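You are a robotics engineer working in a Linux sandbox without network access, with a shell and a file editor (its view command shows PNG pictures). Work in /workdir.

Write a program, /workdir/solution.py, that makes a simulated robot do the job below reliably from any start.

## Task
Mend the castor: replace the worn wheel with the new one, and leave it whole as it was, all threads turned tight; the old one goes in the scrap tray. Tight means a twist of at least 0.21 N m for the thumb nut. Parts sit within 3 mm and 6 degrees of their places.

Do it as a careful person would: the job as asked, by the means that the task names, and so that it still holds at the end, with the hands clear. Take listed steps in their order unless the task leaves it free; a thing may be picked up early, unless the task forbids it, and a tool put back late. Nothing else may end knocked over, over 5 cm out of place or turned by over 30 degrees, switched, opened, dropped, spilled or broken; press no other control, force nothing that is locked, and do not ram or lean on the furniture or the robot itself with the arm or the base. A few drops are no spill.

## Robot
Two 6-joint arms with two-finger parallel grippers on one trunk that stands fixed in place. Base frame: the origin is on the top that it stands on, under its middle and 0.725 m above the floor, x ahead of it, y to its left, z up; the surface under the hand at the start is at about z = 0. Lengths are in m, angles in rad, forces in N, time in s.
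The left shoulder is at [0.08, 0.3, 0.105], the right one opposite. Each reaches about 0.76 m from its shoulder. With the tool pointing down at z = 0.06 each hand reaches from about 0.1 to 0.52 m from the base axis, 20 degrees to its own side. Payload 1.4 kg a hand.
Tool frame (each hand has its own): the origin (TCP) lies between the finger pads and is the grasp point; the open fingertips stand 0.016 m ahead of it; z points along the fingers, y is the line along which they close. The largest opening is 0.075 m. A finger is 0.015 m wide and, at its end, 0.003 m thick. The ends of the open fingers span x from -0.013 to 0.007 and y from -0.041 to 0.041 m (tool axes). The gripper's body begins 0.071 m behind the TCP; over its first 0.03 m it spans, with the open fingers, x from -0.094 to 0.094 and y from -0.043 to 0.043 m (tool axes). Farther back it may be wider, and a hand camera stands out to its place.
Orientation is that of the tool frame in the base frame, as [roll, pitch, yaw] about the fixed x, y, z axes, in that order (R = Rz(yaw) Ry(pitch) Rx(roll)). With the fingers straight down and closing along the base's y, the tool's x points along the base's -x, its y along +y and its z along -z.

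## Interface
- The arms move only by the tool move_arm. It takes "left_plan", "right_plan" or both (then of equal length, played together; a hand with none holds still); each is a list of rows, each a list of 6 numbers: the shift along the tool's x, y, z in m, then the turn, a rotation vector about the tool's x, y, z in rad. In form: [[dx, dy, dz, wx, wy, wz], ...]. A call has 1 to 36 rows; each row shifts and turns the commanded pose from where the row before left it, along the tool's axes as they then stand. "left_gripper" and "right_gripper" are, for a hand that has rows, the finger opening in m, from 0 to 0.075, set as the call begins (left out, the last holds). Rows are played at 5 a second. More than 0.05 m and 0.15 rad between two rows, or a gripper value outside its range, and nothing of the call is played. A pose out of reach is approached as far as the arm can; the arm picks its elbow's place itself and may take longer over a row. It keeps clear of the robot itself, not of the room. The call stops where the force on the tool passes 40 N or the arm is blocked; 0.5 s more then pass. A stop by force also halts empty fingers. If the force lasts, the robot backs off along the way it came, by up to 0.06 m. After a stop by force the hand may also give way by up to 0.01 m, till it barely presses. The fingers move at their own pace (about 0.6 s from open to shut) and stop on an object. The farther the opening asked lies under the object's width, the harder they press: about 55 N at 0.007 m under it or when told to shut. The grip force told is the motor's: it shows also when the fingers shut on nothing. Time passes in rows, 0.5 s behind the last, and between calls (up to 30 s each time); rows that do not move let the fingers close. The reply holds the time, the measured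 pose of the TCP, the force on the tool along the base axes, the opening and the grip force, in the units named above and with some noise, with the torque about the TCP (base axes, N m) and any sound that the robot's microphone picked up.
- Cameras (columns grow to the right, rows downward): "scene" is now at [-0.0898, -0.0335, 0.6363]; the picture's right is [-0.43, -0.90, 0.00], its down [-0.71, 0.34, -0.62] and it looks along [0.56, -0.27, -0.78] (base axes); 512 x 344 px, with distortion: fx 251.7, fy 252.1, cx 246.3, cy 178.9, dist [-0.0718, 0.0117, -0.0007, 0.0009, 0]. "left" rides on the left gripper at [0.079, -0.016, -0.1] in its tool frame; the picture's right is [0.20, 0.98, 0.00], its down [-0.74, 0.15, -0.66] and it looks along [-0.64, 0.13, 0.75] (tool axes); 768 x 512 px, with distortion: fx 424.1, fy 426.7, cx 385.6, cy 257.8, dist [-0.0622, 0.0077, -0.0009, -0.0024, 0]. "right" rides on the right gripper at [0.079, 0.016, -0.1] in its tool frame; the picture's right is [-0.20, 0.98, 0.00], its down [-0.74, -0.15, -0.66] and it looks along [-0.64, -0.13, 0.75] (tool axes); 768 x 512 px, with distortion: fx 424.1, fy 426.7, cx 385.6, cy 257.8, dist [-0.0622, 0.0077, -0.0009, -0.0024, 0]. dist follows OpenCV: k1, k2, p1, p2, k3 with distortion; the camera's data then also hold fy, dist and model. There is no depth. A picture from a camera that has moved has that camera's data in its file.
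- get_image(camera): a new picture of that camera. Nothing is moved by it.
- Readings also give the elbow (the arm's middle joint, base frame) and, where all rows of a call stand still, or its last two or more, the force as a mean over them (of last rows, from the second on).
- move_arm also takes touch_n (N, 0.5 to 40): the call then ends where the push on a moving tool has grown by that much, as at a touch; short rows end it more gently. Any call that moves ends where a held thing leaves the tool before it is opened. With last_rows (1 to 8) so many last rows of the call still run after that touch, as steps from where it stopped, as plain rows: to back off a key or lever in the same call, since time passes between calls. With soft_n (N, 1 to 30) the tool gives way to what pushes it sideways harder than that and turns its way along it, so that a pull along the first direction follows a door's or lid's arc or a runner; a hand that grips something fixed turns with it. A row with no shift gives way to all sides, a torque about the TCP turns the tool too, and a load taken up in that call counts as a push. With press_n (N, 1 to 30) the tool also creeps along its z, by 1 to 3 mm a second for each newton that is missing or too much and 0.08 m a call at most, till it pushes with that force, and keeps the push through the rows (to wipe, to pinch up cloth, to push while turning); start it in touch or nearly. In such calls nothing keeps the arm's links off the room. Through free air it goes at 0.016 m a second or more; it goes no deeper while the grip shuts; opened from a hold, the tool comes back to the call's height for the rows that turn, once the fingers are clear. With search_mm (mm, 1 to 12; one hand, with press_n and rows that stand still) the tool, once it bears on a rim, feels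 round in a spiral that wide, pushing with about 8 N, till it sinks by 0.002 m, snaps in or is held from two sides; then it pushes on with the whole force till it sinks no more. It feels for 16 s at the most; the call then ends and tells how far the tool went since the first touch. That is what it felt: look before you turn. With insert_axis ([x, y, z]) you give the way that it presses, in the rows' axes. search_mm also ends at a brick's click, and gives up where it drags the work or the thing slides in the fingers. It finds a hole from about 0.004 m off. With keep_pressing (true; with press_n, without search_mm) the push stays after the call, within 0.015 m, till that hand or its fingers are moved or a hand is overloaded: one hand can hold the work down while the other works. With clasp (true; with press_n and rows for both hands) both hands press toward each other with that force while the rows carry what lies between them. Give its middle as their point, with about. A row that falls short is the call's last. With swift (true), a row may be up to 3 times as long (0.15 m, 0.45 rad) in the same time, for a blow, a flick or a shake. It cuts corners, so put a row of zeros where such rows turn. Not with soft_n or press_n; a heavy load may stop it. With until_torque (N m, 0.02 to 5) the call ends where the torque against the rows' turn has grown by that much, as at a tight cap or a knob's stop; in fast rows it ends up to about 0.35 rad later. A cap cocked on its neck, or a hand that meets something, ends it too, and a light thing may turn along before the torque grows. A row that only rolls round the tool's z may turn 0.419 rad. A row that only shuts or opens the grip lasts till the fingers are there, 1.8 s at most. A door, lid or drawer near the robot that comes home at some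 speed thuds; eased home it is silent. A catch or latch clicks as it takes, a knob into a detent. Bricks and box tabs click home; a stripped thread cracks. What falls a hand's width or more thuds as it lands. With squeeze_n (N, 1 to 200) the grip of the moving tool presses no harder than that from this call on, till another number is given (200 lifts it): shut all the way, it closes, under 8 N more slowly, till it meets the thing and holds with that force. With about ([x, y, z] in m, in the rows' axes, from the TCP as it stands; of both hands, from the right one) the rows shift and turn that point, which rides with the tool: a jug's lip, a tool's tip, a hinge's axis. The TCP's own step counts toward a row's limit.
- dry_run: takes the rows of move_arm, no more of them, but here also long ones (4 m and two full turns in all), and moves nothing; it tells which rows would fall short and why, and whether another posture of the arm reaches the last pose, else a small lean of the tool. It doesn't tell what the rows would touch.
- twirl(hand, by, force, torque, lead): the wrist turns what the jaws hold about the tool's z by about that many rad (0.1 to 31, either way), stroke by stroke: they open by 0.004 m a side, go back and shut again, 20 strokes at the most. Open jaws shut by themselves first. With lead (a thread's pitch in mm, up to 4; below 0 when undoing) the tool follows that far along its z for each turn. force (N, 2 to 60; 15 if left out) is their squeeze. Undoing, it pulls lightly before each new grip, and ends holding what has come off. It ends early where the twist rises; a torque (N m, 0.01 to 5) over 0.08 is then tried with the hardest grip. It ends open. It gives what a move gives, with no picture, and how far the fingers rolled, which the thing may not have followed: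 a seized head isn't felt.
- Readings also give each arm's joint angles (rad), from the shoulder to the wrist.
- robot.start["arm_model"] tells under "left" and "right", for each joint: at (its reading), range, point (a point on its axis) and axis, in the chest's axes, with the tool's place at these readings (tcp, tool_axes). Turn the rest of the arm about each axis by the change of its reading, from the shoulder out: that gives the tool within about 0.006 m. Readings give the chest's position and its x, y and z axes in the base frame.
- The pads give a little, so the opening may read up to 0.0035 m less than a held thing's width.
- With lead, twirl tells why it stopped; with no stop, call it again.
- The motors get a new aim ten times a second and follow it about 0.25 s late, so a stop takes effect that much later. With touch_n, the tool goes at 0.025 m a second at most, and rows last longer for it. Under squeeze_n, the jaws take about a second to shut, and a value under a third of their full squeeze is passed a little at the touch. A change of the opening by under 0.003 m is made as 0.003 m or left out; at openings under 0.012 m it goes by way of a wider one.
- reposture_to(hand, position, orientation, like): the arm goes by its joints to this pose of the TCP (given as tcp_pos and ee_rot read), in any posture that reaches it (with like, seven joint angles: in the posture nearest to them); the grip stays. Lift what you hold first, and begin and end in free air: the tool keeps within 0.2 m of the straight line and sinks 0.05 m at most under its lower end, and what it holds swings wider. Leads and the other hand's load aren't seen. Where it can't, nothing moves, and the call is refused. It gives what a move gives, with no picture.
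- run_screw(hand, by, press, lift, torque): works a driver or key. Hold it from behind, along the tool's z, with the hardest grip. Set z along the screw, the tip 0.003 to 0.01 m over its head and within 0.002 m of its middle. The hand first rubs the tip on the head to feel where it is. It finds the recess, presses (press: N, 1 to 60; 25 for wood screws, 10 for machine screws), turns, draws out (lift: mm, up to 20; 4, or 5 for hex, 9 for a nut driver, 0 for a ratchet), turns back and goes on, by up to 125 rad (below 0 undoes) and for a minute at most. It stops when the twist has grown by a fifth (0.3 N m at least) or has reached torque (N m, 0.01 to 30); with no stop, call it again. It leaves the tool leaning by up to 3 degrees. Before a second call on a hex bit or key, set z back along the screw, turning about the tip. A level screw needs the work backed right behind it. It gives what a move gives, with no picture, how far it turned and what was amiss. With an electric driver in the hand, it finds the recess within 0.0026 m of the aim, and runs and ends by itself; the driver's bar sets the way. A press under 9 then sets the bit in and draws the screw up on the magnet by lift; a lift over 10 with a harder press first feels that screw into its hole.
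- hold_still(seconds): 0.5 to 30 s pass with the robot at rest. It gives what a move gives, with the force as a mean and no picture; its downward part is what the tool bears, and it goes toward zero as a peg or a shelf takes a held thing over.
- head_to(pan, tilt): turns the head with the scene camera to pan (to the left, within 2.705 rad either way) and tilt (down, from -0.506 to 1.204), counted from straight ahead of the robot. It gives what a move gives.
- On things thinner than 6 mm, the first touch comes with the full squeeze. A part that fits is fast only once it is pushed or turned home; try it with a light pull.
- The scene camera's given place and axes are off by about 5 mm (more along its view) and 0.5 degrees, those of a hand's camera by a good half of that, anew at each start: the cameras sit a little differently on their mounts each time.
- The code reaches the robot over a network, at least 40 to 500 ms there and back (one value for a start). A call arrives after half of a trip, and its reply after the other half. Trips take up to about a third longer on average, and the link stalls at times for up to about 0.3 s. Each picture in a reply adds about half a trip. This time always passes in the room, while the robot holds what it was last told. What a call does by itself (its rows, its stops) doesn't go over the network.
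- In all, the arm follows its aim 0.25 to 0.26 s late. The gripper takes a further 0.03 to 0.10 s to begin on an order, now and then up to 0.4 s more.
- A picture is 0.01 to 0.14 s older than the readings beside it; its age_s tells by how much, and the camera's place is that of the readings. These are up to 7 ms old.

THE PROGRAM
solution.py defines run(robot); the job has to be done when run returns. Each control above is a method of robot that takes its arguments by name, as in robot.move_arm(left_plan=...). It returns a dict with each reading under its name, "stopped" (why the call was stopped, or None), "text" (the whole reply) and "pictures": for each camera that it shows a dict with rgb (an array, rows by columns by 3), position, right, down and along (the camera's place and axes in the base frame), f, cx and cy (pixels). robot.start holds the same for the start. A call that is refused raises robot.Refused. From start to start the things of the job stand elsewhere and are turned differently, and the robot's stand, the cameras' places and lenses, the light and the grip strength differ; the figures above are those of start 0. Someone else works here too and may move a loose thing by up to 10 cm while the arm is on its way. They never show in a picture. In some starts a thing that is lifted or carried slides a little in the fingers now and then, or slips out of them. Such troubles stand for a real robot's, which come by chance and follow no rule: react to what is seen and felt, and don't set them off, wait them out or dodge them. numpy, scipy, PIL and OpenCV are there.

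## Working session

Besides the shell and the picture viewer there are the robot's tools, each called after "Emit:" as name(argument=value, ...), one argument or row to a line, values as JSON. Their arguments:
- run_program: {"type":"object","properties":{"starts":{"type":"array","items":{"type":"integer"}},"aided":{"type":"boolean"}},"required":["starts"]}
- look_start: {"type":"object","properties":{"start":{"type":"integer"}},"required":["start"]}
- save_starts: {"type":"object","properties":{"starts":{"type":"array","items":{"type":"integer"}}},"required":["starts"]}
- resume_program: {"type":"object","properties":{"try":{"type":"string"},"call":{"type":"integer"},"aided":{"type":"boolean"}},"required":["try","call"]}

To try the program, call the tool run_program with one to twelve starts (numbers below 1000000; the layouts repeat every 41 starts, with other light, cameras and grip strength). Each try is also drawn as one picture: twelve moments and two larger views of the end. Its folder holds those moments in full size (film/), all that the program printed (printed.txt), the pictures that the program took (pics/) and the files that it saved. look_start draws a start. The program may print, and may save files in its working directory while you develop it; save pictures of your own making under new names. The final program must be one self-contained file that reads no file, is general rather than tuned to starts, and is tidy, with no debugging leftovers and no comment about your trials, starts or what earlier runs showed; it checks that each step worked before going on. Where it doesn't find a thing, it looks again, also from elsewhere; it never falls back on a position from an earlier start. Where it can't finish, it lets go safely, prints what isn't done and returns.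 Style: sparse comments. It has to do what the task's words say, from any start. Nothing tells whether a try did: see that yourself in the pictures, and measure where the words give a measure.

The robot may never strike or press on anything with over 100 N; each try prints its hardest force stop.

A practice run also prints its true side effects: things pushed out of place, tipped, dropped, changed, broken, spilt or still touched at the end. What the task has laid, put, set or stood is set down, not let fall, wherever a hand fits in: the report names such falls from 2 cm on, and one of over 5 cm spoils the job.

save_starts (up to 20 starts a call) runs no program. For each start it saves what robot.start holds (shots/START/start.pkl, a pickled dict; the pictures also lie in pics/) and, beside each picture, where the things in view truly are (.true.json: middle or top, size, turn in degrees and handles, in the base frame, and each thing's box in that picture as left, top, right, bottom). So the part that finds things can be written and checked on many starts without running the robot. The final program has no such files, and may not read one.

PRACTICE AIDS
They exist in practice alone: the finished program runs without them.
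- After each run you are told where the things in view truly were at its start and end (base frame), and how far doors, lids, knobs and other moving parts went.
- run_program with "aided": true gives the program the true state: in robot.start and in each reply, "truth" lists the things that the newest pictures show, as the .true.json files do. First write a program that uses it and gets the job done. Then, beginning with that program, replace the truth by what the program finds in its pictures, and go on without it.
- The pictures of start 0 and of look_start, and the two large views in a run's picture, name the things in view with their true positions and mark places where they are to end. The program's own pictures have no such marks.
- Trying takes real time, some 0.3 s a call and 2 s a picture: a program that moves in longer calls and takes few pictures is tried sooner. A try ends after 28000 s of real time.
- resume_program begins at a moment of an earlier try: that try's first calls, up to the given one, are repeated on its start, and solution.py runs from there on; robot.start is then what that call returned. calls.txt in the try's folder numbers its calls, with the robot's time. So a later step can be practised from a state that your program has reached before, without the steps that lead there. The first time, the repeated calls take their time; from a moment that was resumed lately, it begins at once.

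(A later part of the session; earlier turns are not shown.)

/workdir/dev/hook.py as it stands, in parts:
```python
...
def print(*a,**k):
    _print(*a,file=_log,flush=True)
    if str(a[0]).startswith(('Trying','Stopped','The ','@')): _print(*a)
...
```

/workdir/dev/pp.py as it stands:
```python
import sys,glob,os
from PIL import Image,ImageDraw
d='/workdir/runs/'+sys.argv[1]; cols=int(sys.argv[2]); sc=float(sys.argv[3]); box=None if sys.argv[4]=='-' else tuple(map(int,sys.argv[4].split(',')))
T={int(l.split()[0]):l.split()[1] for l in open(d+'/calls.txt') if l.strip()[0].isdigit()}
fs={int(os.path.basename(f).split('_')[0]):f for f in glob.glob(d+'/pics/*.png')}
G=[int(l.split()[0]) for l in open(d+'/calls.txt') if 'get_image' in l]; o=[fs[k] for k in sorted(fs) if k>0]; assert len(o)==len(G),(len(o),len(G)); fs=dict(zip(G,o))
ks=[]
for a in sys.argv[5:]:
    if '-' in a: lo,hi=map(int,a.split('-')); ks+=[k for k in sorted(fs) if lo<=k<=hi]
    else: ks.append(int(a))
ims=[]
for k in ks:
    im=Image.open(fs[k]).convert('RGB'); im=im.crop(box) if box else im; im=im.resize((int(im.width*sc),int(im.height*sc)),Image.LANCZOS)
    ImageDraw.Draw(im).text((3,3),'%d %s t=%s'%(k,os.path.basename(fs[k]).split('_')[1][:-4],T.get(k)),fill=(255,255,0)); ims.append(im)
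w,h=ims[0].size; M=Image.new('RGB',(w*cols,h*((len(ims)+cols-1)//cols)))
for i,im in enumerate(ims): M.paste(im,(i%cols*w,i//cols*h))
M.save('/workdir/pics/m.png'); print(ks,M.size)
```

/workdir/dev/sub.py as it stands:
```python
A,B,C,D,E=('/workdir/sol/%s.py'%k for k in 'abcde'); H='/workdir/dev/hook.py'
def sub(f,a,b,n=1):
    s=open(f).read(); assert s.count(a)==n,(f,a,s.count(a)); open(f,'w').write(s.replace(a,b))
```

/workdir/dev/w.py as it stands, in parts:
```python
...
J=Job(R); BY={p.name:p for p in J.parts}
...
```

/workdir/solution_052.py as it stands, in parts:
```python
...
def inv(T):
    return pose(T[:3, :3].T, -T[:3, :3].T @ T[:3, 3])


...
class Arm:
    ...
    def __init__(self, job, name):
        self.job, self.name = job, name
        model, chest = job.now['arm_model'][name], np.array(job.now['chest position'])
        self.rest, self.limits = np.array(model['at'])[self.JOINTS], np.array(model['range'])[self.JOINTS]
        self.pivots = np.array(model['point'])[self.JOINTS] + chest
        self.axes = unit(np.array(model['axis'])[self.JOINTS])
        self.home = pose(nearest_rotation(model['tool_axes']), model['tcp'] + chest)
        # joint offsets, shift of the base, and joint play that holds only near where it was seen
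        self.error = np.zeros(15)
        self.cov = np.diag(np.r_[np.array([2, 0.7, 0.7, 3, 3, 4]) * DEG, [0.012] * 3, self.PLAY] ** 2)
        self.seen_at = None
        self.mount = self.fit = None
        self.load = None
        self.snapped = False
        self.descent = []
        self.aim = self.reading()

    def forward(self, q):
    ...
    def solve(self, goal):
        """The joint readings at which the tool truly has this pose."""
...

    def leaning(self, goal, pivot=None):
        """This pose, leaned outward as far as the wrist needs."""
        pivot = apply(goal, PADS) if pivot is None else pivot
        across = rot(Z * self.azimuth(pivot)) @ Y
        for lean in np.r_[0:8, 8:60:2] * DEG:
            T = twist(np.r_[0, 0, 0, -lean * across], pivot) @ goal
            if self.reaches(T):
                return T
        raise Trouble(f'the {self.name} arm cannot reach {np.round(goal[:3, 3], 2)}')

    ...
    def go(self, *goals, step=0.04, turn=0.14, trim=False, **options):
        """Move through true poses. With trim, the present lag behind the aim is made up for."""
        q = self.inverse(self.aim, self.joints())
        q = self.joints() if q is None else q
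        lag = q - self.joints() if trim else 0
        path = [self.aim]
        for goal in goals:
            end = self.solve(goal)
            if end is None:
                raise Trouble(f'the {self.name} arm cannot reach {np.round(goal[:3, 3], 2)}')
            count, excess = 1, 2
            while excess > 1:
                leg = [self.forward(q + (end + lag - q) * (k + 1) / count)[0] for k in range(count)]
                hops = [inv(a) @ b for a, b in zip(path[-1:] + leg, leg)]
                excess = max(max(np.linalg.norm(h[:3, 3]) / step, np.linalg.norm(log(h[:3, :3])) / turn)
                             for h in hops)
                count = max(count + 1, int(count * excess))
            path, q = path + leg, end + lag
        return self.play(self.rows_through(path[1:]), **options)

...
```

View /workdir/pics/m.png

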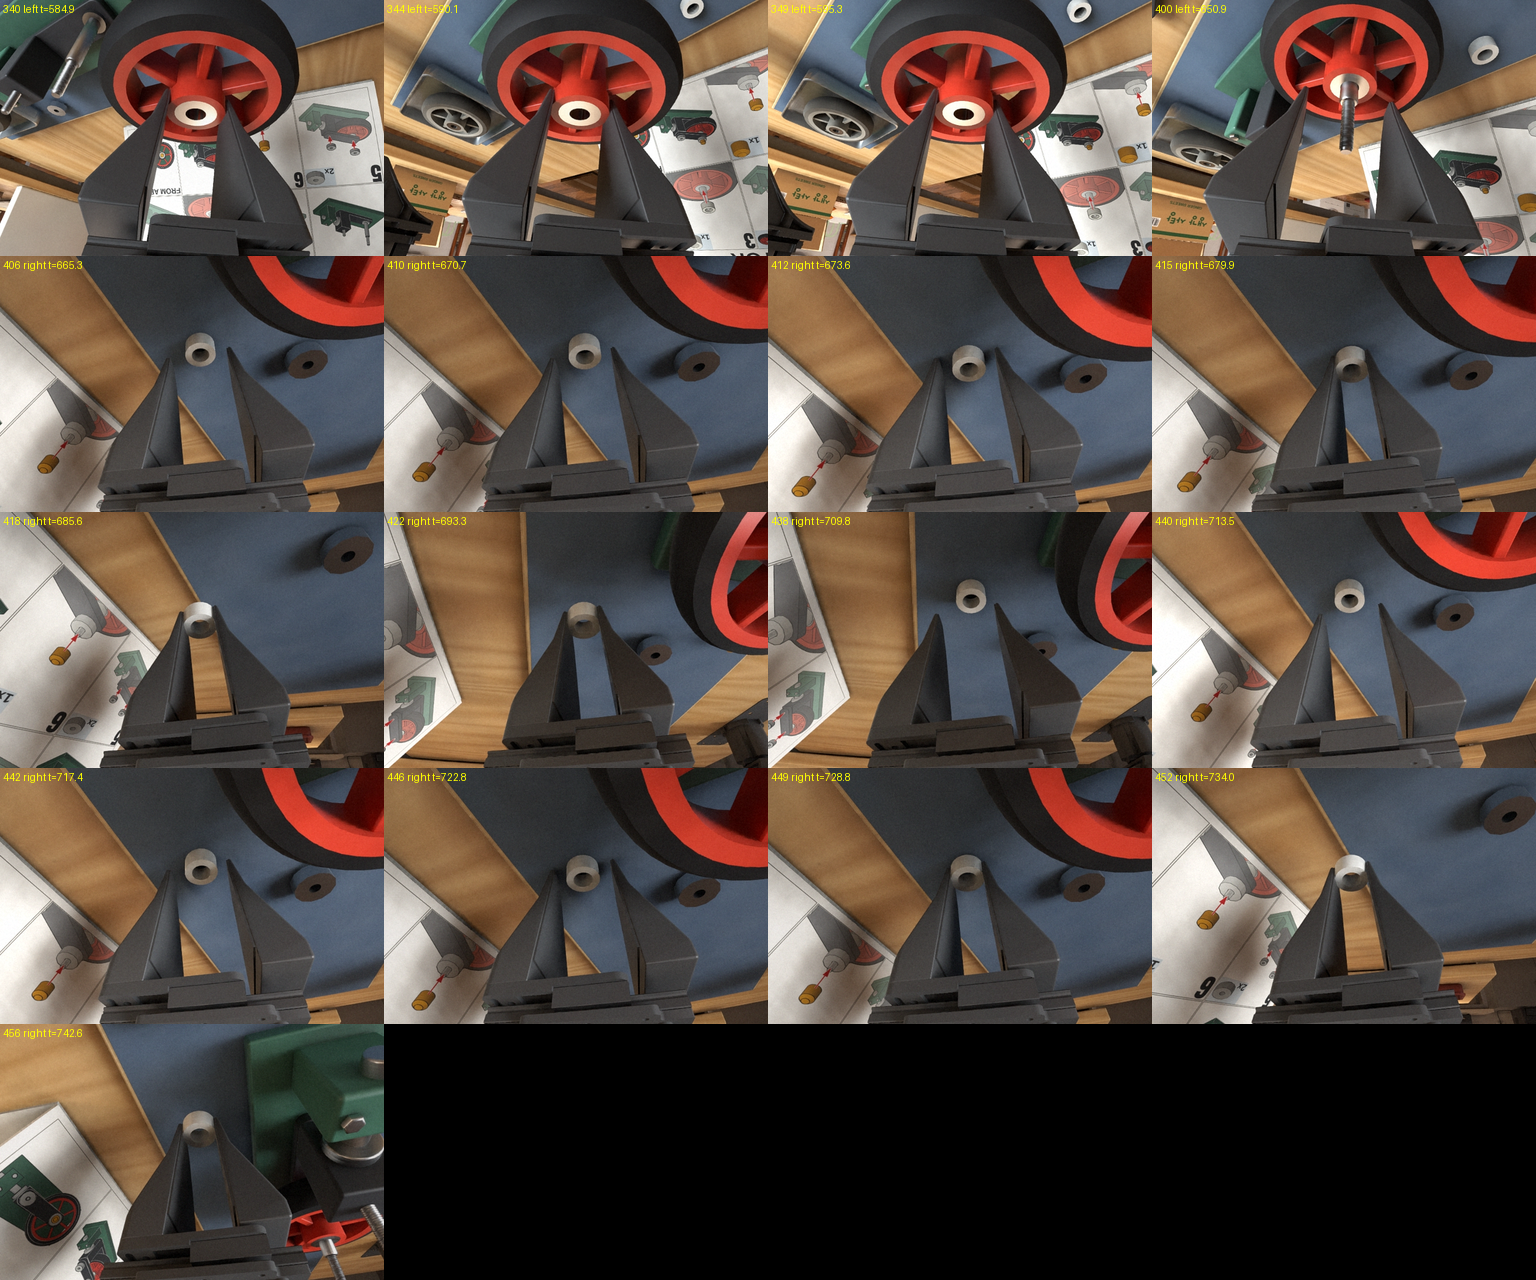

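Emit:
run_program(
  starts=[151,152],
  aided=true,
)

```text
start 151: the program ran to its end; ended at 1464 s after 776 calls; force stops 0; side effects: none; picture: runs/053_start151/film.png
truly, at the start (base frame, m): new wheel middle [0.281, 0.351, 0.031], turned 159.0 degrees; side plate middle [0.3, 0.041, 0.099], turned -90.0 degrees; thumb nut middle [0.3, -0.003, 0.111], turned -90.0 degrees; thumb nut middle [0.3, 0.085, 0.111], turned -90.0 degrees; yellow axle cap middle [0.3, 0.085, 0.126], turned -90.0 degrees; worn wheel middle [0.3, 0.085, 0.059], turned -90.0 degrees; scrap tray top [0.31, -0.25, 0.013], turned -90.0 degrees; scrap tray middle [0.31, -0.25, 0.023], turned -90.0 degrees; castor leaflet middle [0.565, 0.192, 0.133], turned -94.0 degrees; repair board middle [0.32, 0.085, 0.005], turned -90.0 degrees; castor fork in its holder middle [0.3, 0.022, 0.068], turned -90.0 degrees; ginger sweet carton middle [0.365, -0.68, 0.125], turned 0.0 degrees; mackerel tin middle [0.67, -0.65, 0.115], turned -10.0 degrees
truly, at the end (base frame, m): new wheel middle [0.3, 0.086, 0.059], turned 104.0 degrees; side plate middle [0.299, 0.042, 0.099], turned -90.0 degrees; thumb nut middle [0.3, -0.003, 0.111], turned 6.0 degrees; thumb nut middle [0.3, 0.085, 0.111], turned 37.0 degrees; yellow axle cap middle [0.3, 0.085, 0.126], turned -59.0 degrees; worn wheel middle [0.309, -0.252, 0.035], turned -136.0 degrees; scrap tray top [0.31, -0.25, 0.013], turned -90.0 degrees; scrap tray middle [0.31, -0.25, 0.023], turned -90.0 degrees; ginger sweet carton back flap middle [0.365, -0.545, 0.215], turned to 106.0 degrees (shut 0.0, open 108.0); repair board middle [0.32, 0.085, 0.005], turned -90.0 degrees; ginger sweet carton left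 flap middle [0.274, -0.68, 0.216], turned to 100.0 degrees (shut 0.0, open 108.0); ginger sweet bag middle [0.364, -0.682, 0.132], turned 0.0 degrees; ginger sweet carton middle [0.365, -0.68, 0.125], turned 0.0 degrees; castor fork in its holder middle [0.3, 0.023, 0.068], turned -90.0 degrees; castor leaflet middle [0.565, 0.192, 0.133], turned -94.0 degrees
truly, parts that move: ginger sweet carton back flap turns from 0 (shut) to 108 (open) degrees: 106 at the start, 106 to 106 on the way, 106 at the end; ginger sweet carton right flap turns from 0 (shut) to 108 (open) degrees: 98 at the start, 98 to 98 on the way, 98 at the end; ginger sweet carton left flap turns from 0 (shut) to 108 (open) degrees: 100 at the start, 100 to 100 on the way, 100 at the end
The castor has its new wheel, and the worn one is in the scrap tray.

start 152: the program ran to its end; ended at 1209 s after 723 calls; force stops 0; side effects: none; picture: runs/053_start152/film.png
truly, at the start (base frame, m): new wheel middle [0.273, 0.437, 0.031], turned -21.0 degrees; side plate middle [0.3, -0.059, 0.099], turned -90.0 degrees; thumb nut middle [0.3, -0.103, 0.111], turned -90.0 degrees; thumb nut middle [0.3, -0.015, 0.111], turned -90.0 degrees; yellow axle cap middle [0.3, -0.015, 0.126], turned -90.0 degrees; worn wheel middle [0.3, -0.015, 0.059], turned -90.0 degrees; scrap tray top [0.31, -0.35, 0.013], turned -90.0 degrees; scrap tray middle [0.31, -0.35, 0.023], turned -90.0 degrees; castor fork in its holder middle [0.3, -0.078, 0.068], turned -90.0 degrees; repair board middle [0.32, -0.015, 0.005], turned -90.0 degrees; castor leaflet middle [0.609, 0.036, 0.133], turned -95.0 degrees; yut throwing stick middle [0.43, 0.682, 0.046], turned -90.0 degrees; yut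 throwing stick middle [0.43, 0.714, 0.046], turned -90.0 degrees; game tray middle [0.43, 0.73, 0.05], turned -180.0 degrees
truly, at the end (base frame, m): new wheel middle [0.3, -0.015, 0.059], turned -107.0 degrees; white spacer middle [0.3, -0.015, 0.087], turned -61.0 degrees; side plate middle [0.3, -0.06, 0.099], turned -90.0 degrees; thumb nut middle [0.3, -0.103, 0.111], turned -105.0 degrees; thumb nut middle [0.3, -0.015, 0.111], turned 9.0 degrees; yellow axle cap middle [0.3, -0.015, 0.126], turned -93.0 degrees; worn wheel middle [0.309, -0.35, 0.035], turned -152.0 degrees; scrap tray top [0.31, -0.35, 0.013], turned -90.0 degrees; scrap tray middle [0.31, -0.35, 0.023], turned -90.0 degrees; castor fork in its holder middle [0.3, -0.078, 0.068], turned -90.0 degrees; ginger sweet carton back flap middle [0.365, -0.645, 0.215], turned to 106.0 degrees (shut 0.0, open 108.0); repair board middle [0.32, -0.015, 0.005], turned -90.0 degrees; yut throwing stick middle [0.43, 0.682, 0.046], turned -90.0 degrees; yut throwing stick middle [0.43, 0.714, 0.046], turned -90.0 degrees
truly, parts that move: ginger sweet carton left flap turns from 0 (shut) to 108 (open) degrees: 100 at the start, 100 to 100 on the way, 100 at the end; ginger sweet carton back flap turns from 0 (shut) to 108 (open) degrees: 106 at the start, 106 to 106 on the way, 106 at the end
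The castor has its new wheel, and the worn one is in the scrap tray.
```

```bash
cd /workdir && grep -n "spacer" runs/053_start152/log.txt | head -30; sed -n 412,420p runs/052_start152/calls.txt; cat > solution.py <<'EOF'
def run(robot):
    print(robot.start['text'])
    import numpy as np
    from PIL import Image
    for pan,t in ((0,0.9),):
        robot.head_to(pan=pan,tilt=t); r=robot.get_image(camera='scene')
    print(robot.hold_still(seconds=1)['text'])
EOF
```

```text
84:STEP 4 remove spacer t462 real 429 cpu 45
87:PLAN spacer right lean 6.0 at [ 0.  0. 81.] yaw 0.0
91:L34 r t479 sc 0.83/429 inn [ 0.4 -0.1  0.2] 0.1 tcp [  0.3  -0.2 100.3] | spacer 0.73/50 off [ 1.9 -0.2 18.9] at [ 0.5 -0.1 81.4] tilt [0.5 0.1]
94:L35 r t489 sc 0.66/94 inn [0.3 0.4 0.8] 0.2 tcp [  86.4 -121.    47.1] | spacer 0.77/53 off [ 2.  -0.2 18.8] at [  86.6 -120.9   28.1] tilt [-0.2  0.4]
98:  loc   spacer 0.87/87 at [  87.2 -121.3    8.8] ax [0.   0.01 1.  ] hd 87.4
99:     truth white spacer [  89. -120.   15.] -54.0 0
117:STEP 6 gather spacer t558 real 509 cpu 55
157:STEP 11 install spacer t634 real 574 cpu 66
159:PLAN spacer right lean 6.0 at [  87.2 -121.3    8.8] yaw 30.0
161:  loc   spacer 0.86/85 at [  87.1 -121.6    8.4] ax [0.   0.01 1.  ] hd 87.3
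163:  loc   spacer 0.86/85 at [  86.8 -121.7    8.3] ax [0.01 0.   1.  ] hd 87.3
165:  loc   spacer 0.82/81 at [  87.4 -121.1    8.6] ax [0. 0. 1.] hd 87.3
167:L55 r t659 sc 0.72/87 inn [ 0.1  0.  -0.1] 0.1 tcp [  86.2 -123.5   27.4] | spacer 0.81/51 off [-1.3 -0.1 18.6] at [  88.1 -120.9    9.1] tilt [0.4 0.8]
169:L56 r t667 sc 0.82/456 inn [-0.3 -1.  -0.8] 0.3 tcp [ -4.8  -4.3 159.1] | spacer 0.89/57 off [-1.3 -0.1 18.5] at [ -2.6  -1.7 140.8] tilt [0.3 0.1]
171:L57 r t672 sc 0.81/437 inn [-0.1  0.3 -0.4] 0.0 tcp [ -2.5  -2.4 149.4] | spacer 0.89/57 off [-1.2 -0.1 18.5] at [ -0.3   0.1 131.1] tilt [0.2 0.1]
178:  proud spacer 0.1 0.86/51
179:     truth white spacer [ 0.  0. 87.] -61.0 0
412 673.6 s get_image
413 678.6 s move_arm
414 679.7 s move_arm
415 679.9 s get_image
416 683.5 s move_arm
417 685.4 s move_arm
418 685.6 s get_image
419 689.0 s move_arm
420 690.9 s move_arm
```

Emit:
resume_program(
  try="052_start152",
  call=417,
  aided=true,
)

```text
start 152: the program ran to its end; ended at 689 s after 3 calls; force stops 2, the hardest at 43 N; side effects: castor spacer is still touched; picture: runs/054_start152/film.png
truly, at the start (base frame, m): new wheel middle [0.273, 0.437, 0.031], turned -21.0 degrees; side plate middle [0.3, -0.059, 0.099], turned -90.0 degrees; thumb nut middle [0.3, -0.103, 0.111], turned -90.0 degrees; thumb nut middle [0.3, -0.015, 0.111], turned -90.0 degrees; yellow axle cap middle [0.3, -0.015, 0.126], turned -90.0 degrees; worn wheel middle [0.3, -0.015, 0.059], turned -90.0 degrees; scrap tray top [0.31, -0.35, 0.013], turned -90.0 degrees; scrap tray middle [0.31, -0.35, 0.023], turned -90.0 degrees; castor fork in its holder middle [0.3, -0.078, 0.068], turned -90.0 degrees; repair board middle [0.32, -0.015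, 0.005], turned -90.0 degrees; castor leaflet middle [0.609, 0.036, 0.133], turned -95.0 degrees; yut throwing stick middle [0.43, 0.682, 0.046], turned -90.0 degrees; yut throwing stick middle [0.43, 0.714, 0.046], turned -90.0 degrees; game tray middle [0.43, 0.73, 0.05], turned -180.0 degrees
truly, at the end (base frame, m): new wheel middle [0.3, -0.015, 0.059], turned -110.0 degrees; white spacer middle [0.416, 0.092, 0.055], turned -35.0 degrees; side plate middle [0.155, -0.094, 0.005], turned -82.0 degrees; thumb nut middle [0.389, -0.216, 0.016], turned 67.0 degrees; thumb nut middle [0.317, 0.104, 0.016], turned 20.0 degrees; yellow axle cap middle [0.245, 0.084, 0.017], turned -77.0 degrees; worn wheel middle [0.312, -0.348, 0.035], turned -160.0 degrees; scrap tray top [0.31, -0.35, 0.013], turned -90.0 degrees; repair board middle [0.32, -0.015, 0.005], turned -90.0 degrees; castor leaflet middle [0.609, 0.036, 0.133], turned -95.0 degrees; castor fork in its holder middle [0.3, -0.078, 0.068], turned -90.0 degrees; yut throwing stick middle [0.43, 0.682, 0.046], turned -90.0 degrees; yut throwing stick middle [0.43, 0.714, 0.046], turned -90.0 degrees
clock: 685.4
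left_tcp_pos: [0.223, 0.3402, 0.1721]
left_ee_rot: [3.136, 0.028, -2.878]
left_wrist_force: [0.4, -0.4, 0.1]
left_ft_torque: [-0.01, 0.04, 0.02]
left_finger_gap: 0.0517
left_grasp_force: 0.0
left_joint angles: [-0.243, -0.236, 0.0, 1.841, 1.51, 1.576, 0.021]
left_elbow: [0.0192, 0.29, 0.362]
right_tcp_pos: [0.4125, 0.1143, 0.0815]
right_ee_rot: [-3.016, 0.382, -1.763]
right_wrist_force: [4.2, 4.6, 1.4]
right_ft_torque: [-0.05, 0.03, 0.02]
right_finger_gap: 0.0198
right_grasp_force: 25.2
right_joint angles: [0.881, 1.044, 0.0, 0.438, 1.262, 1.504, -0.459]
right_elbow: [0.218, -0.1091, 0.2381]
right joints allow a turn about the tool's z of: [0.175, -1.571]
chest position: [-0.0, -0.0, 0.1051]
chest axes: [[1.0, 0.0, 0.0], [0.0, 1.0, 0.0], [0.0, 0.0, 1.0]]
head pan, tilt: [0.0, 1.002]
stops so far: 2, the hardest at 43 N
stopped in row 5 (right hand): the force on the tool passed its limit at 40 N (the readings are from after the stop); the commanded pose is now the measured one
clock: 688.8
left_tcp_pos: [0.223, 0.3403, 0.1721]
left_ee_rot: [3.136, 0.028, -2.878]
left_wrist_force: [0.2, -0.4, -0.4]
left_mean force: [0.08, -0.22, 0.17]
left_ft_torque: [-0.01, -0.01, 0.02]
left_finger_gap: 0.0517
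left_grasp_force: 0.0
left_joint angles: [-0.243, -0.236, 0.0, 1.841, 1.51, 1.576, 0.021]
left_elbow: [0.0192, 0.29, 0.362]
right_tcp_pos: [0.4121, 0.1138, 0.0808]
right_ee_rot: [-3.016, 0.38, -1.763]
right_wrist_force: [2.8, 3.9, 1.5]
right_mean force: [4.41, 5.05, 0.89]
right_ft_torque: [-0.07, 0.01, -0.01]
right_finger_gap: 0.0198
right_grasp_force: 24.9
right_joint angles: [0.881, 1.042, 0.0, 0.445, 1.26, 1.504, -0.459]
right_elbow: [0.218, -0.1091, 0.2381]
chest position: [-0.0, -0.0, 0.1051]
chest axes: [[1.0, 0.0, 0.0], [0.0, 1.0, 0.0], [0.0, 0.0, 1.0]]
head pan, tilt: [0.0, 0.902]
stops so far: 2, the hardest at 43 N
```

```bash
cd /workdir && cp solution_052.py solution.py && cat > /tmp/t.py <<'EOF'
import sys; sys.path.insert(0,'/workdir/dev')
from w import *
a=J.right; np.set_printoptions(suppress=True,precision=3,linewidth=200)
print(a.limits); print(a.pivots); print(a.axes); print(a.rest)
for e in (1.2,1,.8,.7,.6,.5,.44,.35,.3,.25,.2,.1,0):
    q=np.array([.881,1.044,e,1.262,1.504,-.459]); T,Jc=a.forward(q)
    F=np.linalg.inv(Jc.T)[:3]
    print(e,np.linalg.svd(Jc)[1][-1].round(4),T[:3,3],np.linalg.norm(F,axis=0))
EOF
python3 /tmp/t.py; cat dev/t17.py
```

```text
[[-2.583  3.019]
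 [-1.536  2.059]
 [ 0.035  3.054]
 [-1.536  1.536]
 [ 0.035  3.107]
 [-2.059  2.059]]
[[ 0.06  -0.3    0.064]
 [ 0.08  -0.3    0.105]
 [ 0.191 -0.299  0.345]
 [ 0.442 -0.298  0.372]
 [ 0.481 -0.298  0.298]
 [ 0.442 -0.298  0.262]]
[[ 0.     0.     1.   ]
 [-0.004  1.     0.   ]
 [-0.004  1.     0.   ]
 [-0.004  1.     0.   ]
 [-1.    -0.004 -0.004]
 [ 0.004  0.007 -1.   ]]
[ 0.005  0.433  1.271  1.433  1.564 -0.004]
1.2 0.0944 [ 0.292 -0.032 -0.079] [2.218 4.625 8.397 4.844 0.791 2.077]
1 0.0758 [ 0.331  0.015 -0.052] [ 2.077  5.5   10.455  5.759  0.34   2.053]
0.8 0.0564 [ 0.365  0.057 -0.013] [ 1.988  7.134 14.034  7.47   0.07   1.991]
0.7 0.0465 [0.38  0.075 0.01 ] [ 1.961  8.537 17.014  8.938  0.265  1.948]
0.6 0.0365 [0.394 0.092 0.036] [ 1.945 10.761 21.67  11.266  0.454  1.895]
0.5 0.0265 [0.406 0.106 0.064] [ 1.938 14.751 29.937 15.442  0.638  1.834]
0.44 0.0204 [0.412 0.114 0.081] [ 1.939 19.095 38.888 19.989  0.747  1.794]
0.35 0.0112 [0.421 0.124 0.108] [ 1.948 34.603 70.715 36.22   0.909  1.727]
0.3 0.0061 [0.424 0.129 0.124] [  1.956  63.502 129.911  66.468   0.998   1.686]
0.25 0.001 [0.428 0.133 0.14 ] [  1.967 391.184 800.628 409.454   1.087   1.643]
0.2 0.0041 [0.431 0.136 0.156] [  1.98   93.973 192.295  98.361   1.175   1.597]
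0.1 0.0144 [0.435 0.141 0.188] [ 2.016 27.082 55.293 28.347  1.352  1.498]
0 0.0246 [0.437 0.144 0.222] [ 2.063 15.914 32.336 16.657  1.53   1.387]
import pickle,glob,sys,json,time,os
exec(''.join(open('/workdir/sol/%s.py'%k).read() for k in 'abcde'))
np.set_printoptions(suppress=True,linewidth=200)
def truth(s):
    T={}
    for f in glob.glob('/workdir/shots/%d/pics/*.true.json'%s):
        d=json.load(open(f))
        for t in (d if isinstance(d,list) else d['things']): T[t['name']]=t
    return T
def setup(s):
    class R: start=pickle.load(open('/workdir/shots/%d/start.pkl'%s,'rb'))
    j=Job(R); T=truth(s); c=np.array(T['worn wheel']['centre'])*[1,1,0]; j.castor=pose(p=c); j.tray.pose=pose(p=c+[.01,-.335,.009])
    if 'new wheel' in T:
        t=T['new wheel']; m=np.array(t['centre']); R_=rot(-X*(t.get('tilt') or 0)*DEG); j.new.pose=pose(R_,m-R_@j.new.middle)
    return j
if __name__=='__main__':
  for s in map(int,sys.argv[1:]):
    j=setup(s); rng=np.random.default_rng(s+int(os.environ.get("SEED",0)))
    for a in j.arms: a.error[:9]=rng.normal(0,1,9)*np.r_[np.array([1,.5,.5,2,2,3])*DEG,[.005]*3]
    out=['%d (%.2f,%.3f) new %s |'%(s,*j.castor[:2,3],None if j.new.pose is None else np.round((j.new.pose-j.castor)[:2,3]*1e3))]; t0=time.time()
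    try:
        for p in(j.cap,j.axle_nut,j.rear_nut,j.plate,j.spacer,j.worn):
            if p in j.nuts: p.proud=THREAD
            a,o,Q=j.plan(p); p.seated=False; p.proud=0
            p.pose=j.in_tray(a,o) if p is j.worn else j.parking(a,p,o); p.pose=twist(np.r_[rng.normal(0,.002,2),0,0,0,rng.normal(0,.04)],p.pose[:3,3])@p.pose
            out.append('%s:%s%d%s'%(p.name[:2],a.name[0],round(tilt(o)/DEG),'' if p is j.worn else '(%d,%d)'%tuple((p.pose-j.castor)[:2,3]*1e3)))
        out.append('|')
        for p in(j.new,j.spacer,j.plate,j.rear_nut,j.axle_nut,j.cap):
            for rep in range(2):
                a,o,Q=j.plan(p); out.append('%s:%s%d'%(p.name[:2],a.name[0],round(tilt(o)/DEG)))
                if j.on_stud(a,p,o,-.01) is not None: break
                p.pose=None; p.pose=j.parking(a,p,o); out.append('RELAY(%d,%d)'%tuple((p.pose-j.castor)[:2,3]*1e3))
            p.seated=True; p.pose=None
    except Trouble as e: out.append('FAIL %s'%e)
    print(*out,'%.0fs'%(time.time()-t0),flush=True)
```

```bash
cd /workdir && python3 dev/pp.py 052_start151 4 0.5 - 499-645; sed -n '519,560p' runs/052_start151/calls.txt | awk '{printf "%s:%s:%s ",$1,$2,substr($4,1,1)}'
```

```text
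[499, 503, 505, 507, 510, 515, 519, 532, 534, 544, 546, 550, 623, 627, 630, 632, 635, 640, 645] (1536, 1280)
519:943.8:g 520:946.0:m 521:947.2:m 522:948.4:m 523:949.6:m 524:950.8:m 525:952.0:m 526:953.2:m 527:954.5:m 528:955.7:m 529:956.9:m 530:958.3:m 531:960.5:m 532:961.0:g 533:962.9:m 534:963.3:g 535:965.7:m 536:967.1:m 537:968.5:m 538:969.8:m 539:972.6:m 540:973.9:m 541:975.1:m 542:977.9:m 543:979.4:m 544:979.8:g 545:982.4:m 546:982.9:g 547:985.4:m 548:986.6:m 549:987.8:m 550:988.3:g 551:990.4:m 552:992.2:m 553:994.4:m 554:996.6:m 555:1003.2:m 556:1004.8:m 557:1008.1:m 558:1010.3:m 559:1017.7:m 560:1019.1:m 
```

View /workdir/pics/m.png

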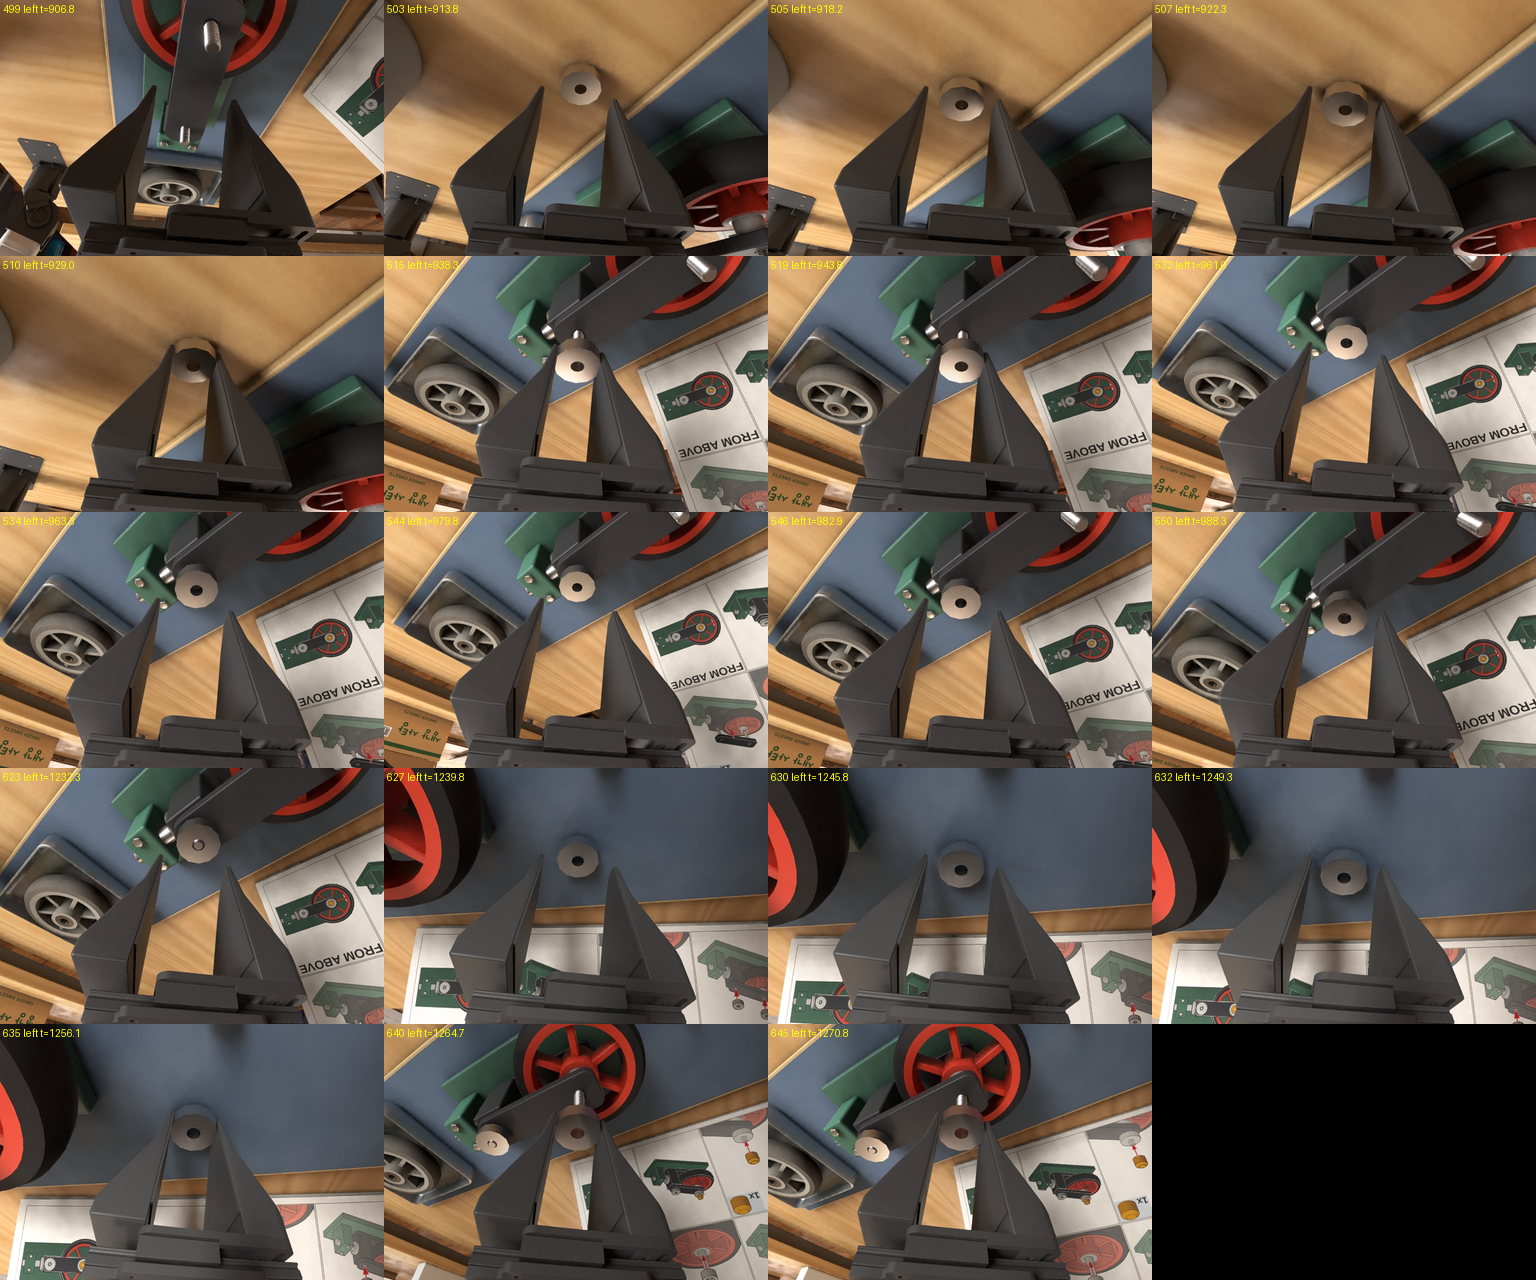

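```bash
cd /workdir && cat > solution.py <<'EOF'
def run(robot):
    print(*[l for l in robot.start['text'].split('\n') if not l.startswith(('right','chest','head'))],sep='\n')
EOF
```

```text
(no output)
```

Emit:
resume_program(
  try="052_start151",
  call=537,
  aided=true,
)

```text
start 151: the program ran to its end; ended at 969 s after 0 calls; force stops 0; side effects: none; picture: runs/055_start151/film.png
truly, at the start (base frame, m): new wheel middle [0.281, 0.351, 0.031], turned 159.0 degrees; side plate middle [0.3, 0.041, 0.099], turned -90.0 degrees; thumb nut middle [0.3, -0.003, 0.111], turned -90.0 degrees; thumb nut middle [0.3, 0.085, 0.111], turned -90.0 degrees; yellow axle cap middle [0.3, 0.085, 0.126], turned -90.0 degrees; worn wheel middle [0.3, 0.085, 0.059], turned -90.0 degrees; scrap tray top [0.31, -0.25, 0.013], turned -90.0 degrees; scrap tray middle [0.31, -0.25, 0.023], turned -90.0 degrees; castor leaflet middle [0.565, 0.192, 0.133], turned -94.0 degrees; repair board middle [0.32, 0.085, 0.005], turned -90.0 degrees; castor fork in its holder middle [0.3, 0.022, 0.068], turned -90.0 degrees; ginger sweet carton middle [0.365, -0.68, 0.125], turned 0.0 degrees; mackerel tin middle [0.67, -0.65, 0.115], turned -10.0 degrees
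truly, at the end (base frame, m): new wheel middle [0.3, 0.085, 0.059], turned 104.0 degrees; side plate middle [0.3, 0.042, 0.099], turned -90.0 degrees; thumb nut middle [0.3, -0.003, 0.118], turned 18.0 degrees; thumb nut middle [0.37, 0.186, 0.016], turned 108.0 degrees; yellow axle cap middle [0.297, 0.206, 0.017], turned -40.0 degrees; worn wheel middle [0.309, -0.25, 0.035], turned -136.0 degrees; scrap tray top [0.31, -0.25, 0.013], turned -90.0 degrees; castor fork in its holder middle [0.3, 0.023, 0.068], turned -90.0 degrees; repair board middle [0.32, 0.085, 0.005], turned -90.0 degrees; scrap tray middle [0.31, -0.25, 0.023], turned -90.0 degrees; ginger sweet carton back flap middle [0.365, -0.545, 0.215], turned to 106.0 degrees (shut 0.0, open 108.0); castor leaflet middle [0.565, 0.192, 0.133], turned -94.0 degrees; ginger sweet carton left flap middle [0.274, -0.68, 0.216], turned to 100.0 degrees (shut 0.0, open 108.0); ginger sweet bag middle [0.364, -0.682, 0.132], turned 0.0 degrees; ginger sweet carton middle [0.365, -0.68, 0.125], turned 0.0 degrees
truly, parts that move: ginger sweet carton back flap turns from 0 (shut) to 108 (open) degrees: 106 at the start, 106 to 106 on the way, 106 at the end; ginger sweet carton left flap turns from 0 (shut) to 108 (open) degrees: 100 at the start, 100 to 100 on the way, 100 at the end
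clock: 968.5
left_tcp_pos: [0.2946, -0.0173, 0.1377]
left_ee_rot: [3.133, 0.082, 2.288]
left_wrist_force: [-1.3, 1.4, -1.8]
left_ft_torque: [-0.2, -0.15, -0.01]
left_finger_gap: 0.0452
left_grasp_force: 0.1
left_joint angles: [0.932, 0.623, 0.0, 0.942, 1.494, 1.585, 0.079]
left_elbow: [0.1639, 0.16, 0.319]
left hand out of reach, approached as far as the arm can: row 2 (row 2: joint 4 at its end (1 is at the shoulder); short by 0.003 m and 0.017 rad)
left joints allow a turn about the tool's z of: [2.094, -1.92]
```

```bash
cd /workdir && cp solution_052.py solution.py && cd dev && cat > /tmp/p.py <<'EOF'
import sys; sys.path.insert(0,'/workdir/dev')
from sub import *
sub(C,'''        self.pivots = np.array(model['point'])''','''        self.limits[2, 0] = 0.7  # a straighter elbow reads its own friction as a large force
        self.pivots = np.array(model['point'])''')
sub(C,'''    def leaning(self, goal, pivot=None):''','''    def within_limits(self, q):
        """These joint angles with the wrist short of its ends, and the TCP kept in its place."""
        over = q - np.clip(q, self.limits[:, 0] + 0.01, self.limits[:, 1] - 0.01)
        J = self.forward(q)[1][:3]
        return q - over + np.r_[np.linalg.solve(J[:, :3], J @ over), 0, 0, 0]

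    def leaning(self, goal, pivot=None):''')
sub(C,'''            count, excess = 1, 2
''','''            end, count, excess = self.within_limits(end + lag), 1, 2
''')
sub(C,"q + (end + lag - q) * (k + 1) / count","q + (end - q) * (k + 1) / count")
sub(C,"path, q = path + leg, end + lag","path, q = path + leg, end")
EOF
python3 /tmp/p.py; cat t42.py t38.py; ls /workdir/shots | tr '\n' ' '
```

```text
import sys; sys.path.insert(0,'/workdir/dev')
from t17 import *
for s in map(int,sys.argv[1:]):
    j=setup(s); rng=np.random.default_rng(s+int(os.environ.get("SEED",0)))
    for a in j.arms: a.error[:9]=rng.normal(0,1,9)*np.r_[np.array([1,.5,.5,2,2,3])*DEG,[.005]*3]
    out=['%d (%.2f,%.3f)'%(s,*j.castor[:2,3])]; t0=time.time()
    for p in(j.cap,j.axle_nut,j.rear_nut,j.plate,j.spacer,j.worn):
        if p in j.nuts: p.proud=THREAD
        a,o,Q=j.plan(p); p.seated=False; p.proud=0
        p.pose=j.in_tray(a,o) if p is j.worn else j.parking(a,p,o); out.append("%s%s(%d,%d)"%(p.name[:2],a.name[0],*(p.pose-j.castor)[:2,3]*1e3)*(p is not j.worn))
    for p in(j.new,j.spacer,j.plate,j.rear_nut,j.axle_nut,j.cap):
        P0=p.pose; n=0; res=''
        for rep in range(200):
            if n==8: break
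            P=moved(P0,rot(Z*rng.uniform(0,6.28))@X*rng.uniform(.05,.1)); P[2,3]=j.ground(P[:3,3])[2]; pts=apply(P,p.shape.edges[::4,:3]); ins=j.on_board(pts)
            if ins.min()<0.003<ins.max()+.006 and p.radius<.062+(p is j.plate) or abs(P[2,3]-P0[2,3])>.003 or any(sh.holds(T,pts,.01) for sh,T in j.obstacles(p)) or min(apart(pts,q).min() for q in([0,0,0],*[a.pivots[0] for a in j.arms]))<.07: continue
            n+=1; p.pose=P
            try: a,o,Q=j.plan(p); res+='.' if j.on_stud(a,p,o,-.01) is not None else 'r'
            except Trouble: res+='F(%d,%d)'%tuple((P-j.castor)[:2,3]*1e3)
        out.append('%s:%s'%(p.name[:2],res)); p.seated=True; p.pose=None
    print(*out,'%.0fs'%(time.time()-t0),flush=True)
import sys; sys.path.insert(0,'/workdir/dev')
from t17 import *
for s in map(int,sys.argv[1:]):
  for rep in range(3):
    j=setup(s); rng=np.random.default_rng(s*10+rep+1000*int(os.environ.get("SEED",0)))
    for a in j.arms: a.error[:9]=rng.normal(0,1,9)*np.r_[np.array([1,.5,.5,2,2,3])*DEG,[.005]*3]
    p=(j.cap,j.axle_nut,j.cap)[rep]; j.cap.seated=p.seated=False; ang=(180,rng.choice([90,180]),90)[rep]
    while True:
        spot=j.ground(j.castor[:3,3]+[rng.uniform(-.16,.14),rng.uniform(-.25,.2),0]); P=standing(spot,rng.uniform(0,6.3))@p.resting(rot(X*ang*DEG))
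        if not any(sh.holds(T,apply(P,p.shape.edges[:,:3]),0) for sh,T in j.obstacles(p)) and abs(j.on_board(spot))>.009: break
    p.pose=P; out=['%d %s %d at %s:'%(s,p.name,ang,np.round((spot-j.castor[:3,3])[:2]*1e3))]; t0=time.time()
    try:
        for k in range(6):
            a,o,Q=j.plan(p)
            if p.lean is None: out.append('OK %s%d %s'%(a.name[0],tilt(o)/DEG,j.on_stud(a,p,o,-.01) is not None)); break
            p.pose=None; Q=j.parking(a,p,o); r=left_over(o); h=bearing(Q[:3,0])+np.pi/2
            out.append('%s%d>%d(%d,%d;%d)'%(a.name[0],p.lean/DEG,r/DEG,*((Q-j.castor)[:2,3]*1e3),wrap(h-a.azimuth(Q[:3,3]))/DEG))
            p.pose=standing(j.ground(apply(Q,p.middle))+[*rng.normal(0,.003,2),0],h+rng.normal(0,.04))@p.resting(rot(X*(np.round(r/(np.pi/2))*np.pi/2+rng.normal(0,.05))))
    except Trouble as e: out.append('FAIL')
    print(*out,'%.0fs'%(time.time()-t0),flush=True)
0 1 10 11 12 125 13 14 15 16 17 18 19 2 20 21 22 23 24 25 26 27 28 29 3 30 31 32 33 34 35 36 37 38 39 4 40 41 42 43 5 6 7 8 82 83 9 
```

```bash
cd /workdir/dev && (python3 t17.py 0 2 8 13 19 24 1 14 22 3 10 12 > /tmp/a1.txt 2>&1 &  python3 t17.py 4 5 6 7 9 17 34 38 37 16 18 20 > /tmp/a2.txt 2>&1; wait); cat /tmp/a1.txt /tmp/a2.txt
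```

```text
0 (0.30,-0.115) new [  8. 157.] | ca:r9(-127,62) ax:r9(90,-201) re:r6(-144,-419) si:r15(-147,199) sp:r9(-58,239) wo:r15 | ne:r15 sp:r9 si:r15 re:r6 ax:r9 ca:r9 13s
2 (0.30,-0.115) new [-38. 155.] | ca:r6(-127,58) ax:r6(70,100) re:r3(85,-198) si:r6(-149,196) sp:r6(71,160) wo:r12 | ne:r12 sp:r6 si:r6 re:r3 ax:r6 ca:r6 9s
8 (0.30,-0.115) new [  6. 188.] | ca:r0(-75,99) ax:r3(88,76) re:r0(-146,39) si:r0(-145,196) sp:r0(86,-184) wo:r9 | ne:r9 sp:r0 si:r0 re:r0 ax:r3 ca:r0 9s
13 (0.30,-0.115) new [-55. 162.] | ca:r6(-124,59) ax:r6(70,103) re:r3(88,-197) si:r9(-143,-422) sp:r6(54,160) wo:r15 | ne:r15 sp:r6 si:r9 re:r3 ax:r6 ca:r6 9s
19 (0.30,-0.115) new [-70. 159.] | ca:r6(52,100) ax:r6(-143,40) re:r3(87,-200) si:r6(-147,-423) sp:r6(35,177) wo:r12 | ne:r12 sp:r6 si:r6 re:r3 ax:r6 ca:r6 11s
24 (0.30,-0.115) new [-37. 146.] | ca:r3(-129,60) ax:r3(88,76) re:r0(70,142) si:r0(-150,197) sp:r3(73,-198) wo:r9 | ne:r9 sp:r3 si:r0 re:r0 ax:r3 ca:r3 8s
1 (0.25,0.035) new [-15. 353.] | ca:l9(14,119) ax:l9(87,102) re:r6(82,-203) si:l12(87,220) sp:l9(38,197) wo:r18 | ne:l15 sp:l9 si:l12 re:r6 ax:l9 ca:l9 8s
14 (0.25,0.035) new [-52. 413.] | ca:l9(11,118) ax:l9(88,99) re:r3(88,-199) si:r6(-149,-138) sp:l9(71,159) wo:r15 | ne:l15 sp:l9 si:r6 re:r3 ax:l9 ca:l9 5s
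22 (0.25,0.035) new [-18. 362.] | ca:l6(13,119) ax:l9(85,101) re:r3(86,-201) si:r6(-145,-141) sp:l9(73,158) wo:r15 | ne:l12 sp:l9 si:r6 re:r3 ax:l9 ca:l6 6s
3 (0.30,-0.015) new [-43. 396.] | ca:r9(-72,99) ax:r9(1,121) re:r3(87,-198) si:r9(-146,-60) sp:r9(-147,59) wo:r15 | ne:l18 sp:r9 si:r9 re:r3 ax:r9 ca:r9 11s
10 (0.30,-0.015) new [-77. 217.] | ca:r12(-128,-59) ax:r12(-22,118) re:r6(87,-203) si:r12(-143,81) sp:r12(-200,-83) wo:r18 | ne:l15 sp:r12 si:r12 re:r6 ax:l12 ca:r12 12s
12 (0.30,-0.015) new [-51. 417.] | ca:r9(-74,101) ax:r12(-2,119) re:r6(86,-201) si:r9(-147,-58) sp:l9(71,98) wo:r15 | ne:l15 sp:l9 si:r9 re:r6 ax:l12 ca:l9 13s
4 (0.25,-0.015) new [-36. 386.] | ca:r6(-56,98) ax:r6(14,120) re:r0(90,-203) si:r3(-147,-78) sp:r6(87,80) wo:r12 | ne:l15 sp:r6 si:r3 re:r0 ax:r6 ca:r6 10s
5 (0.30,0.085) new [  2. 428.] | ca:l3(-3,119) ax:l6(71,99) re:l9(-145,1) si:l6(69,198) sp:l3(-4,200) wo:r24 | ne:l9 sp:l3 si:l6 re:l9 ax:l6 ca:l3 11s
6 (0.30,0.085) new [-17. 471.] | ca:l6(-2,122) ax:l6(68,100) re:r9(84,-203) si:l9(68,202) sp:l6(-145,0) wo:r21 | ne:l12 sp:l6 si:l9 re:r9 ax:l6 ca:l6 10s
7 (0.30,0.085) new [-58. 298.] | ca:l9(-5,117) ax:l9(69,97) re:r9(88,-200) si:l12(68,199) sp:l9(-149,0) wo:r24 | ne:l15 sp:l9 si:l12 re:r9 ax:l9 ca:l9 7s
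9 (0.30,0.085) new [-68. 291.] | ca:l6(-3,123) ax:l6(70,96) re:r9(87,-200) si:l9(68,201) sp:l6(-144,-2) wo:r24 | ne:l12 sp:l6 si:l9 re:r9 ax:l6 ca:l6 8s
17 (0.30,-0.065) new [  5. 437.] | ca:r9(-18,120) ax:r9(54,118) re:r6(88,-200) si:r12(-141,-24) sp:r9(-130,141) wo:r15 | ne:l21 sp:r9 si:r12 re:r6 ax:r9 ca:r9 11s
34 (0.25,-0.065) new [  2. 434.] | ca:r6(-54,98) ax:r6(16,118) re:r0(88,-198) si:r3(88,99) sp:r6(-17,158) wo:r12 | ne:l18 sp:r6 si:r3 re:r0 ax:r6 ca:r6 10s
38 (0.25,-0.065) new [-46. 408.] | ca:r6(-55,97) ax:r9(15,117) re:r3(90,-197) si:r9(88,99) sp:r6(-18,156) wo:r15 | ne:l18 sp:r6 si:r9 re:r3 ax:r9 ca:r6 10s
37 (0.30,0.035) new [-47. 340.] | ca:l6(-36,118) ax:l6(33,119) re:r3(87,-200) si:r9(-145,-121) sp:l6(88,80) wo:r15 | ne:l12 sp:l6 si:r9 re:r3 ax:l6 ca:l6 8s
16 (0.30,-0.015) new [-57. 379.] | ca:r9(-77,101) ax:r9(-1,119) re:r3(88,-200) si:r9(-148,-58) sp:r9(-143,38) wo:r15 | ne:l15 sp:r9 si:r9 re:r3 ax:r9 ca:r9 12s
18 (0.30,-0.015) new [-69. 468.] | ca:r9(-74,100) ax:r9(-1,118) re:r3(88,-200) si:r6(-144,-61) sp:r9(-146,60) wo:r15 | ne:l18 sp:r9 si:r6 re:r3 ax:r9 ca:r9 14s
20 (0.30,-0.015) new [-37. 403.] | ca:r9(-74,99) ax:r12(0,117) re:r6(92,-205) si:r9(-147,-59) sp:r9(-146,59) wo:r15 | ne:l18 sp:r9 si:r9 re:r6 ax:l12 ca:r9 10s
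```

```bash
cd /workdir/dev && (timeout 560 python3 t42.py 0 1 3 4 > /tmp/a1.txt 2>&1 &  timeout 560 python3 t42.py 5 17 34 37 > /tmp/a2.txt 2>&1; wait); cat /tmp/a1.txt /tmp/a2.txt
```

```text
0 (0.30,-0.115) car(-128,60) axr(87,-199) rer(-146,-420) sir(-146,200) spr(-56,240)  ne:........ sp:........ si:rF(-236,235)F(-220,244)...F(-236,234). re:........ ax:........ ca:...F(-227,67).... 90s
1 (0.25,0.035) cal(15,120) axl(87,100) rer(87,-199) sil(87,200) spl(15,200)  ne:........ sp:........ si:........ re:........ ax:........ ca:........ 54s
3 (0.30,-0.015) car(-74,100) axr(-2,120) rer(87,-199) sir(-146,-59) spr(-146,60)  ne:........ sp:..F(-210,33)..... si:..F(-216,-104)F(-183,-126)F(-202,-80)... re:........ ax:........ ca:........ 117s
4 (0.25,-0.015) car(-56,100) axr(15,120) rer(87,-199) sir(-146,-79) spr(87,80)  ne:........ sp:........ si:F(-219,-113)F(-182,-144)..F(-164,-11).F(-205,-145)F(-140,18) re:........ ax:........ ca:..F(7,56)F(-68,4).... 113s
5 (0.30,0.085) cal(-2,120) axl(69,100) rel(-146,0) sil(69,200) spl(-2,200)  ne:........ sp:........ si:........ re:..F(-218,-48)..... ax:F(91,5)....... ca:.......F(-8,57) 94s
17 (0.30,-0.065) car(-20,120) axr(51,120) rer(87,-199) sir(-146,-19) spr(-128,140)  ne:........ sp:........ si:.F(-201,-93)F(-207,-27)...F(-191,-62). re:........ ax:........ ca:........ 44s
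34 (0.25,-0.065) car(-56,100) axr(15,120) rer(87,-199) sir(87,100) spr(-20,160)  ne:........ sp:........ si:........ re:........ ax:........ ca:........ 32s
37 (0.30,0.035) cal(-38,120) axl(33,120) rer(87,-199) sir(-146,-119) spl(87,80)  ne:........ sp:........ si:........ re:........ ax:........ ca:........ 37s
```

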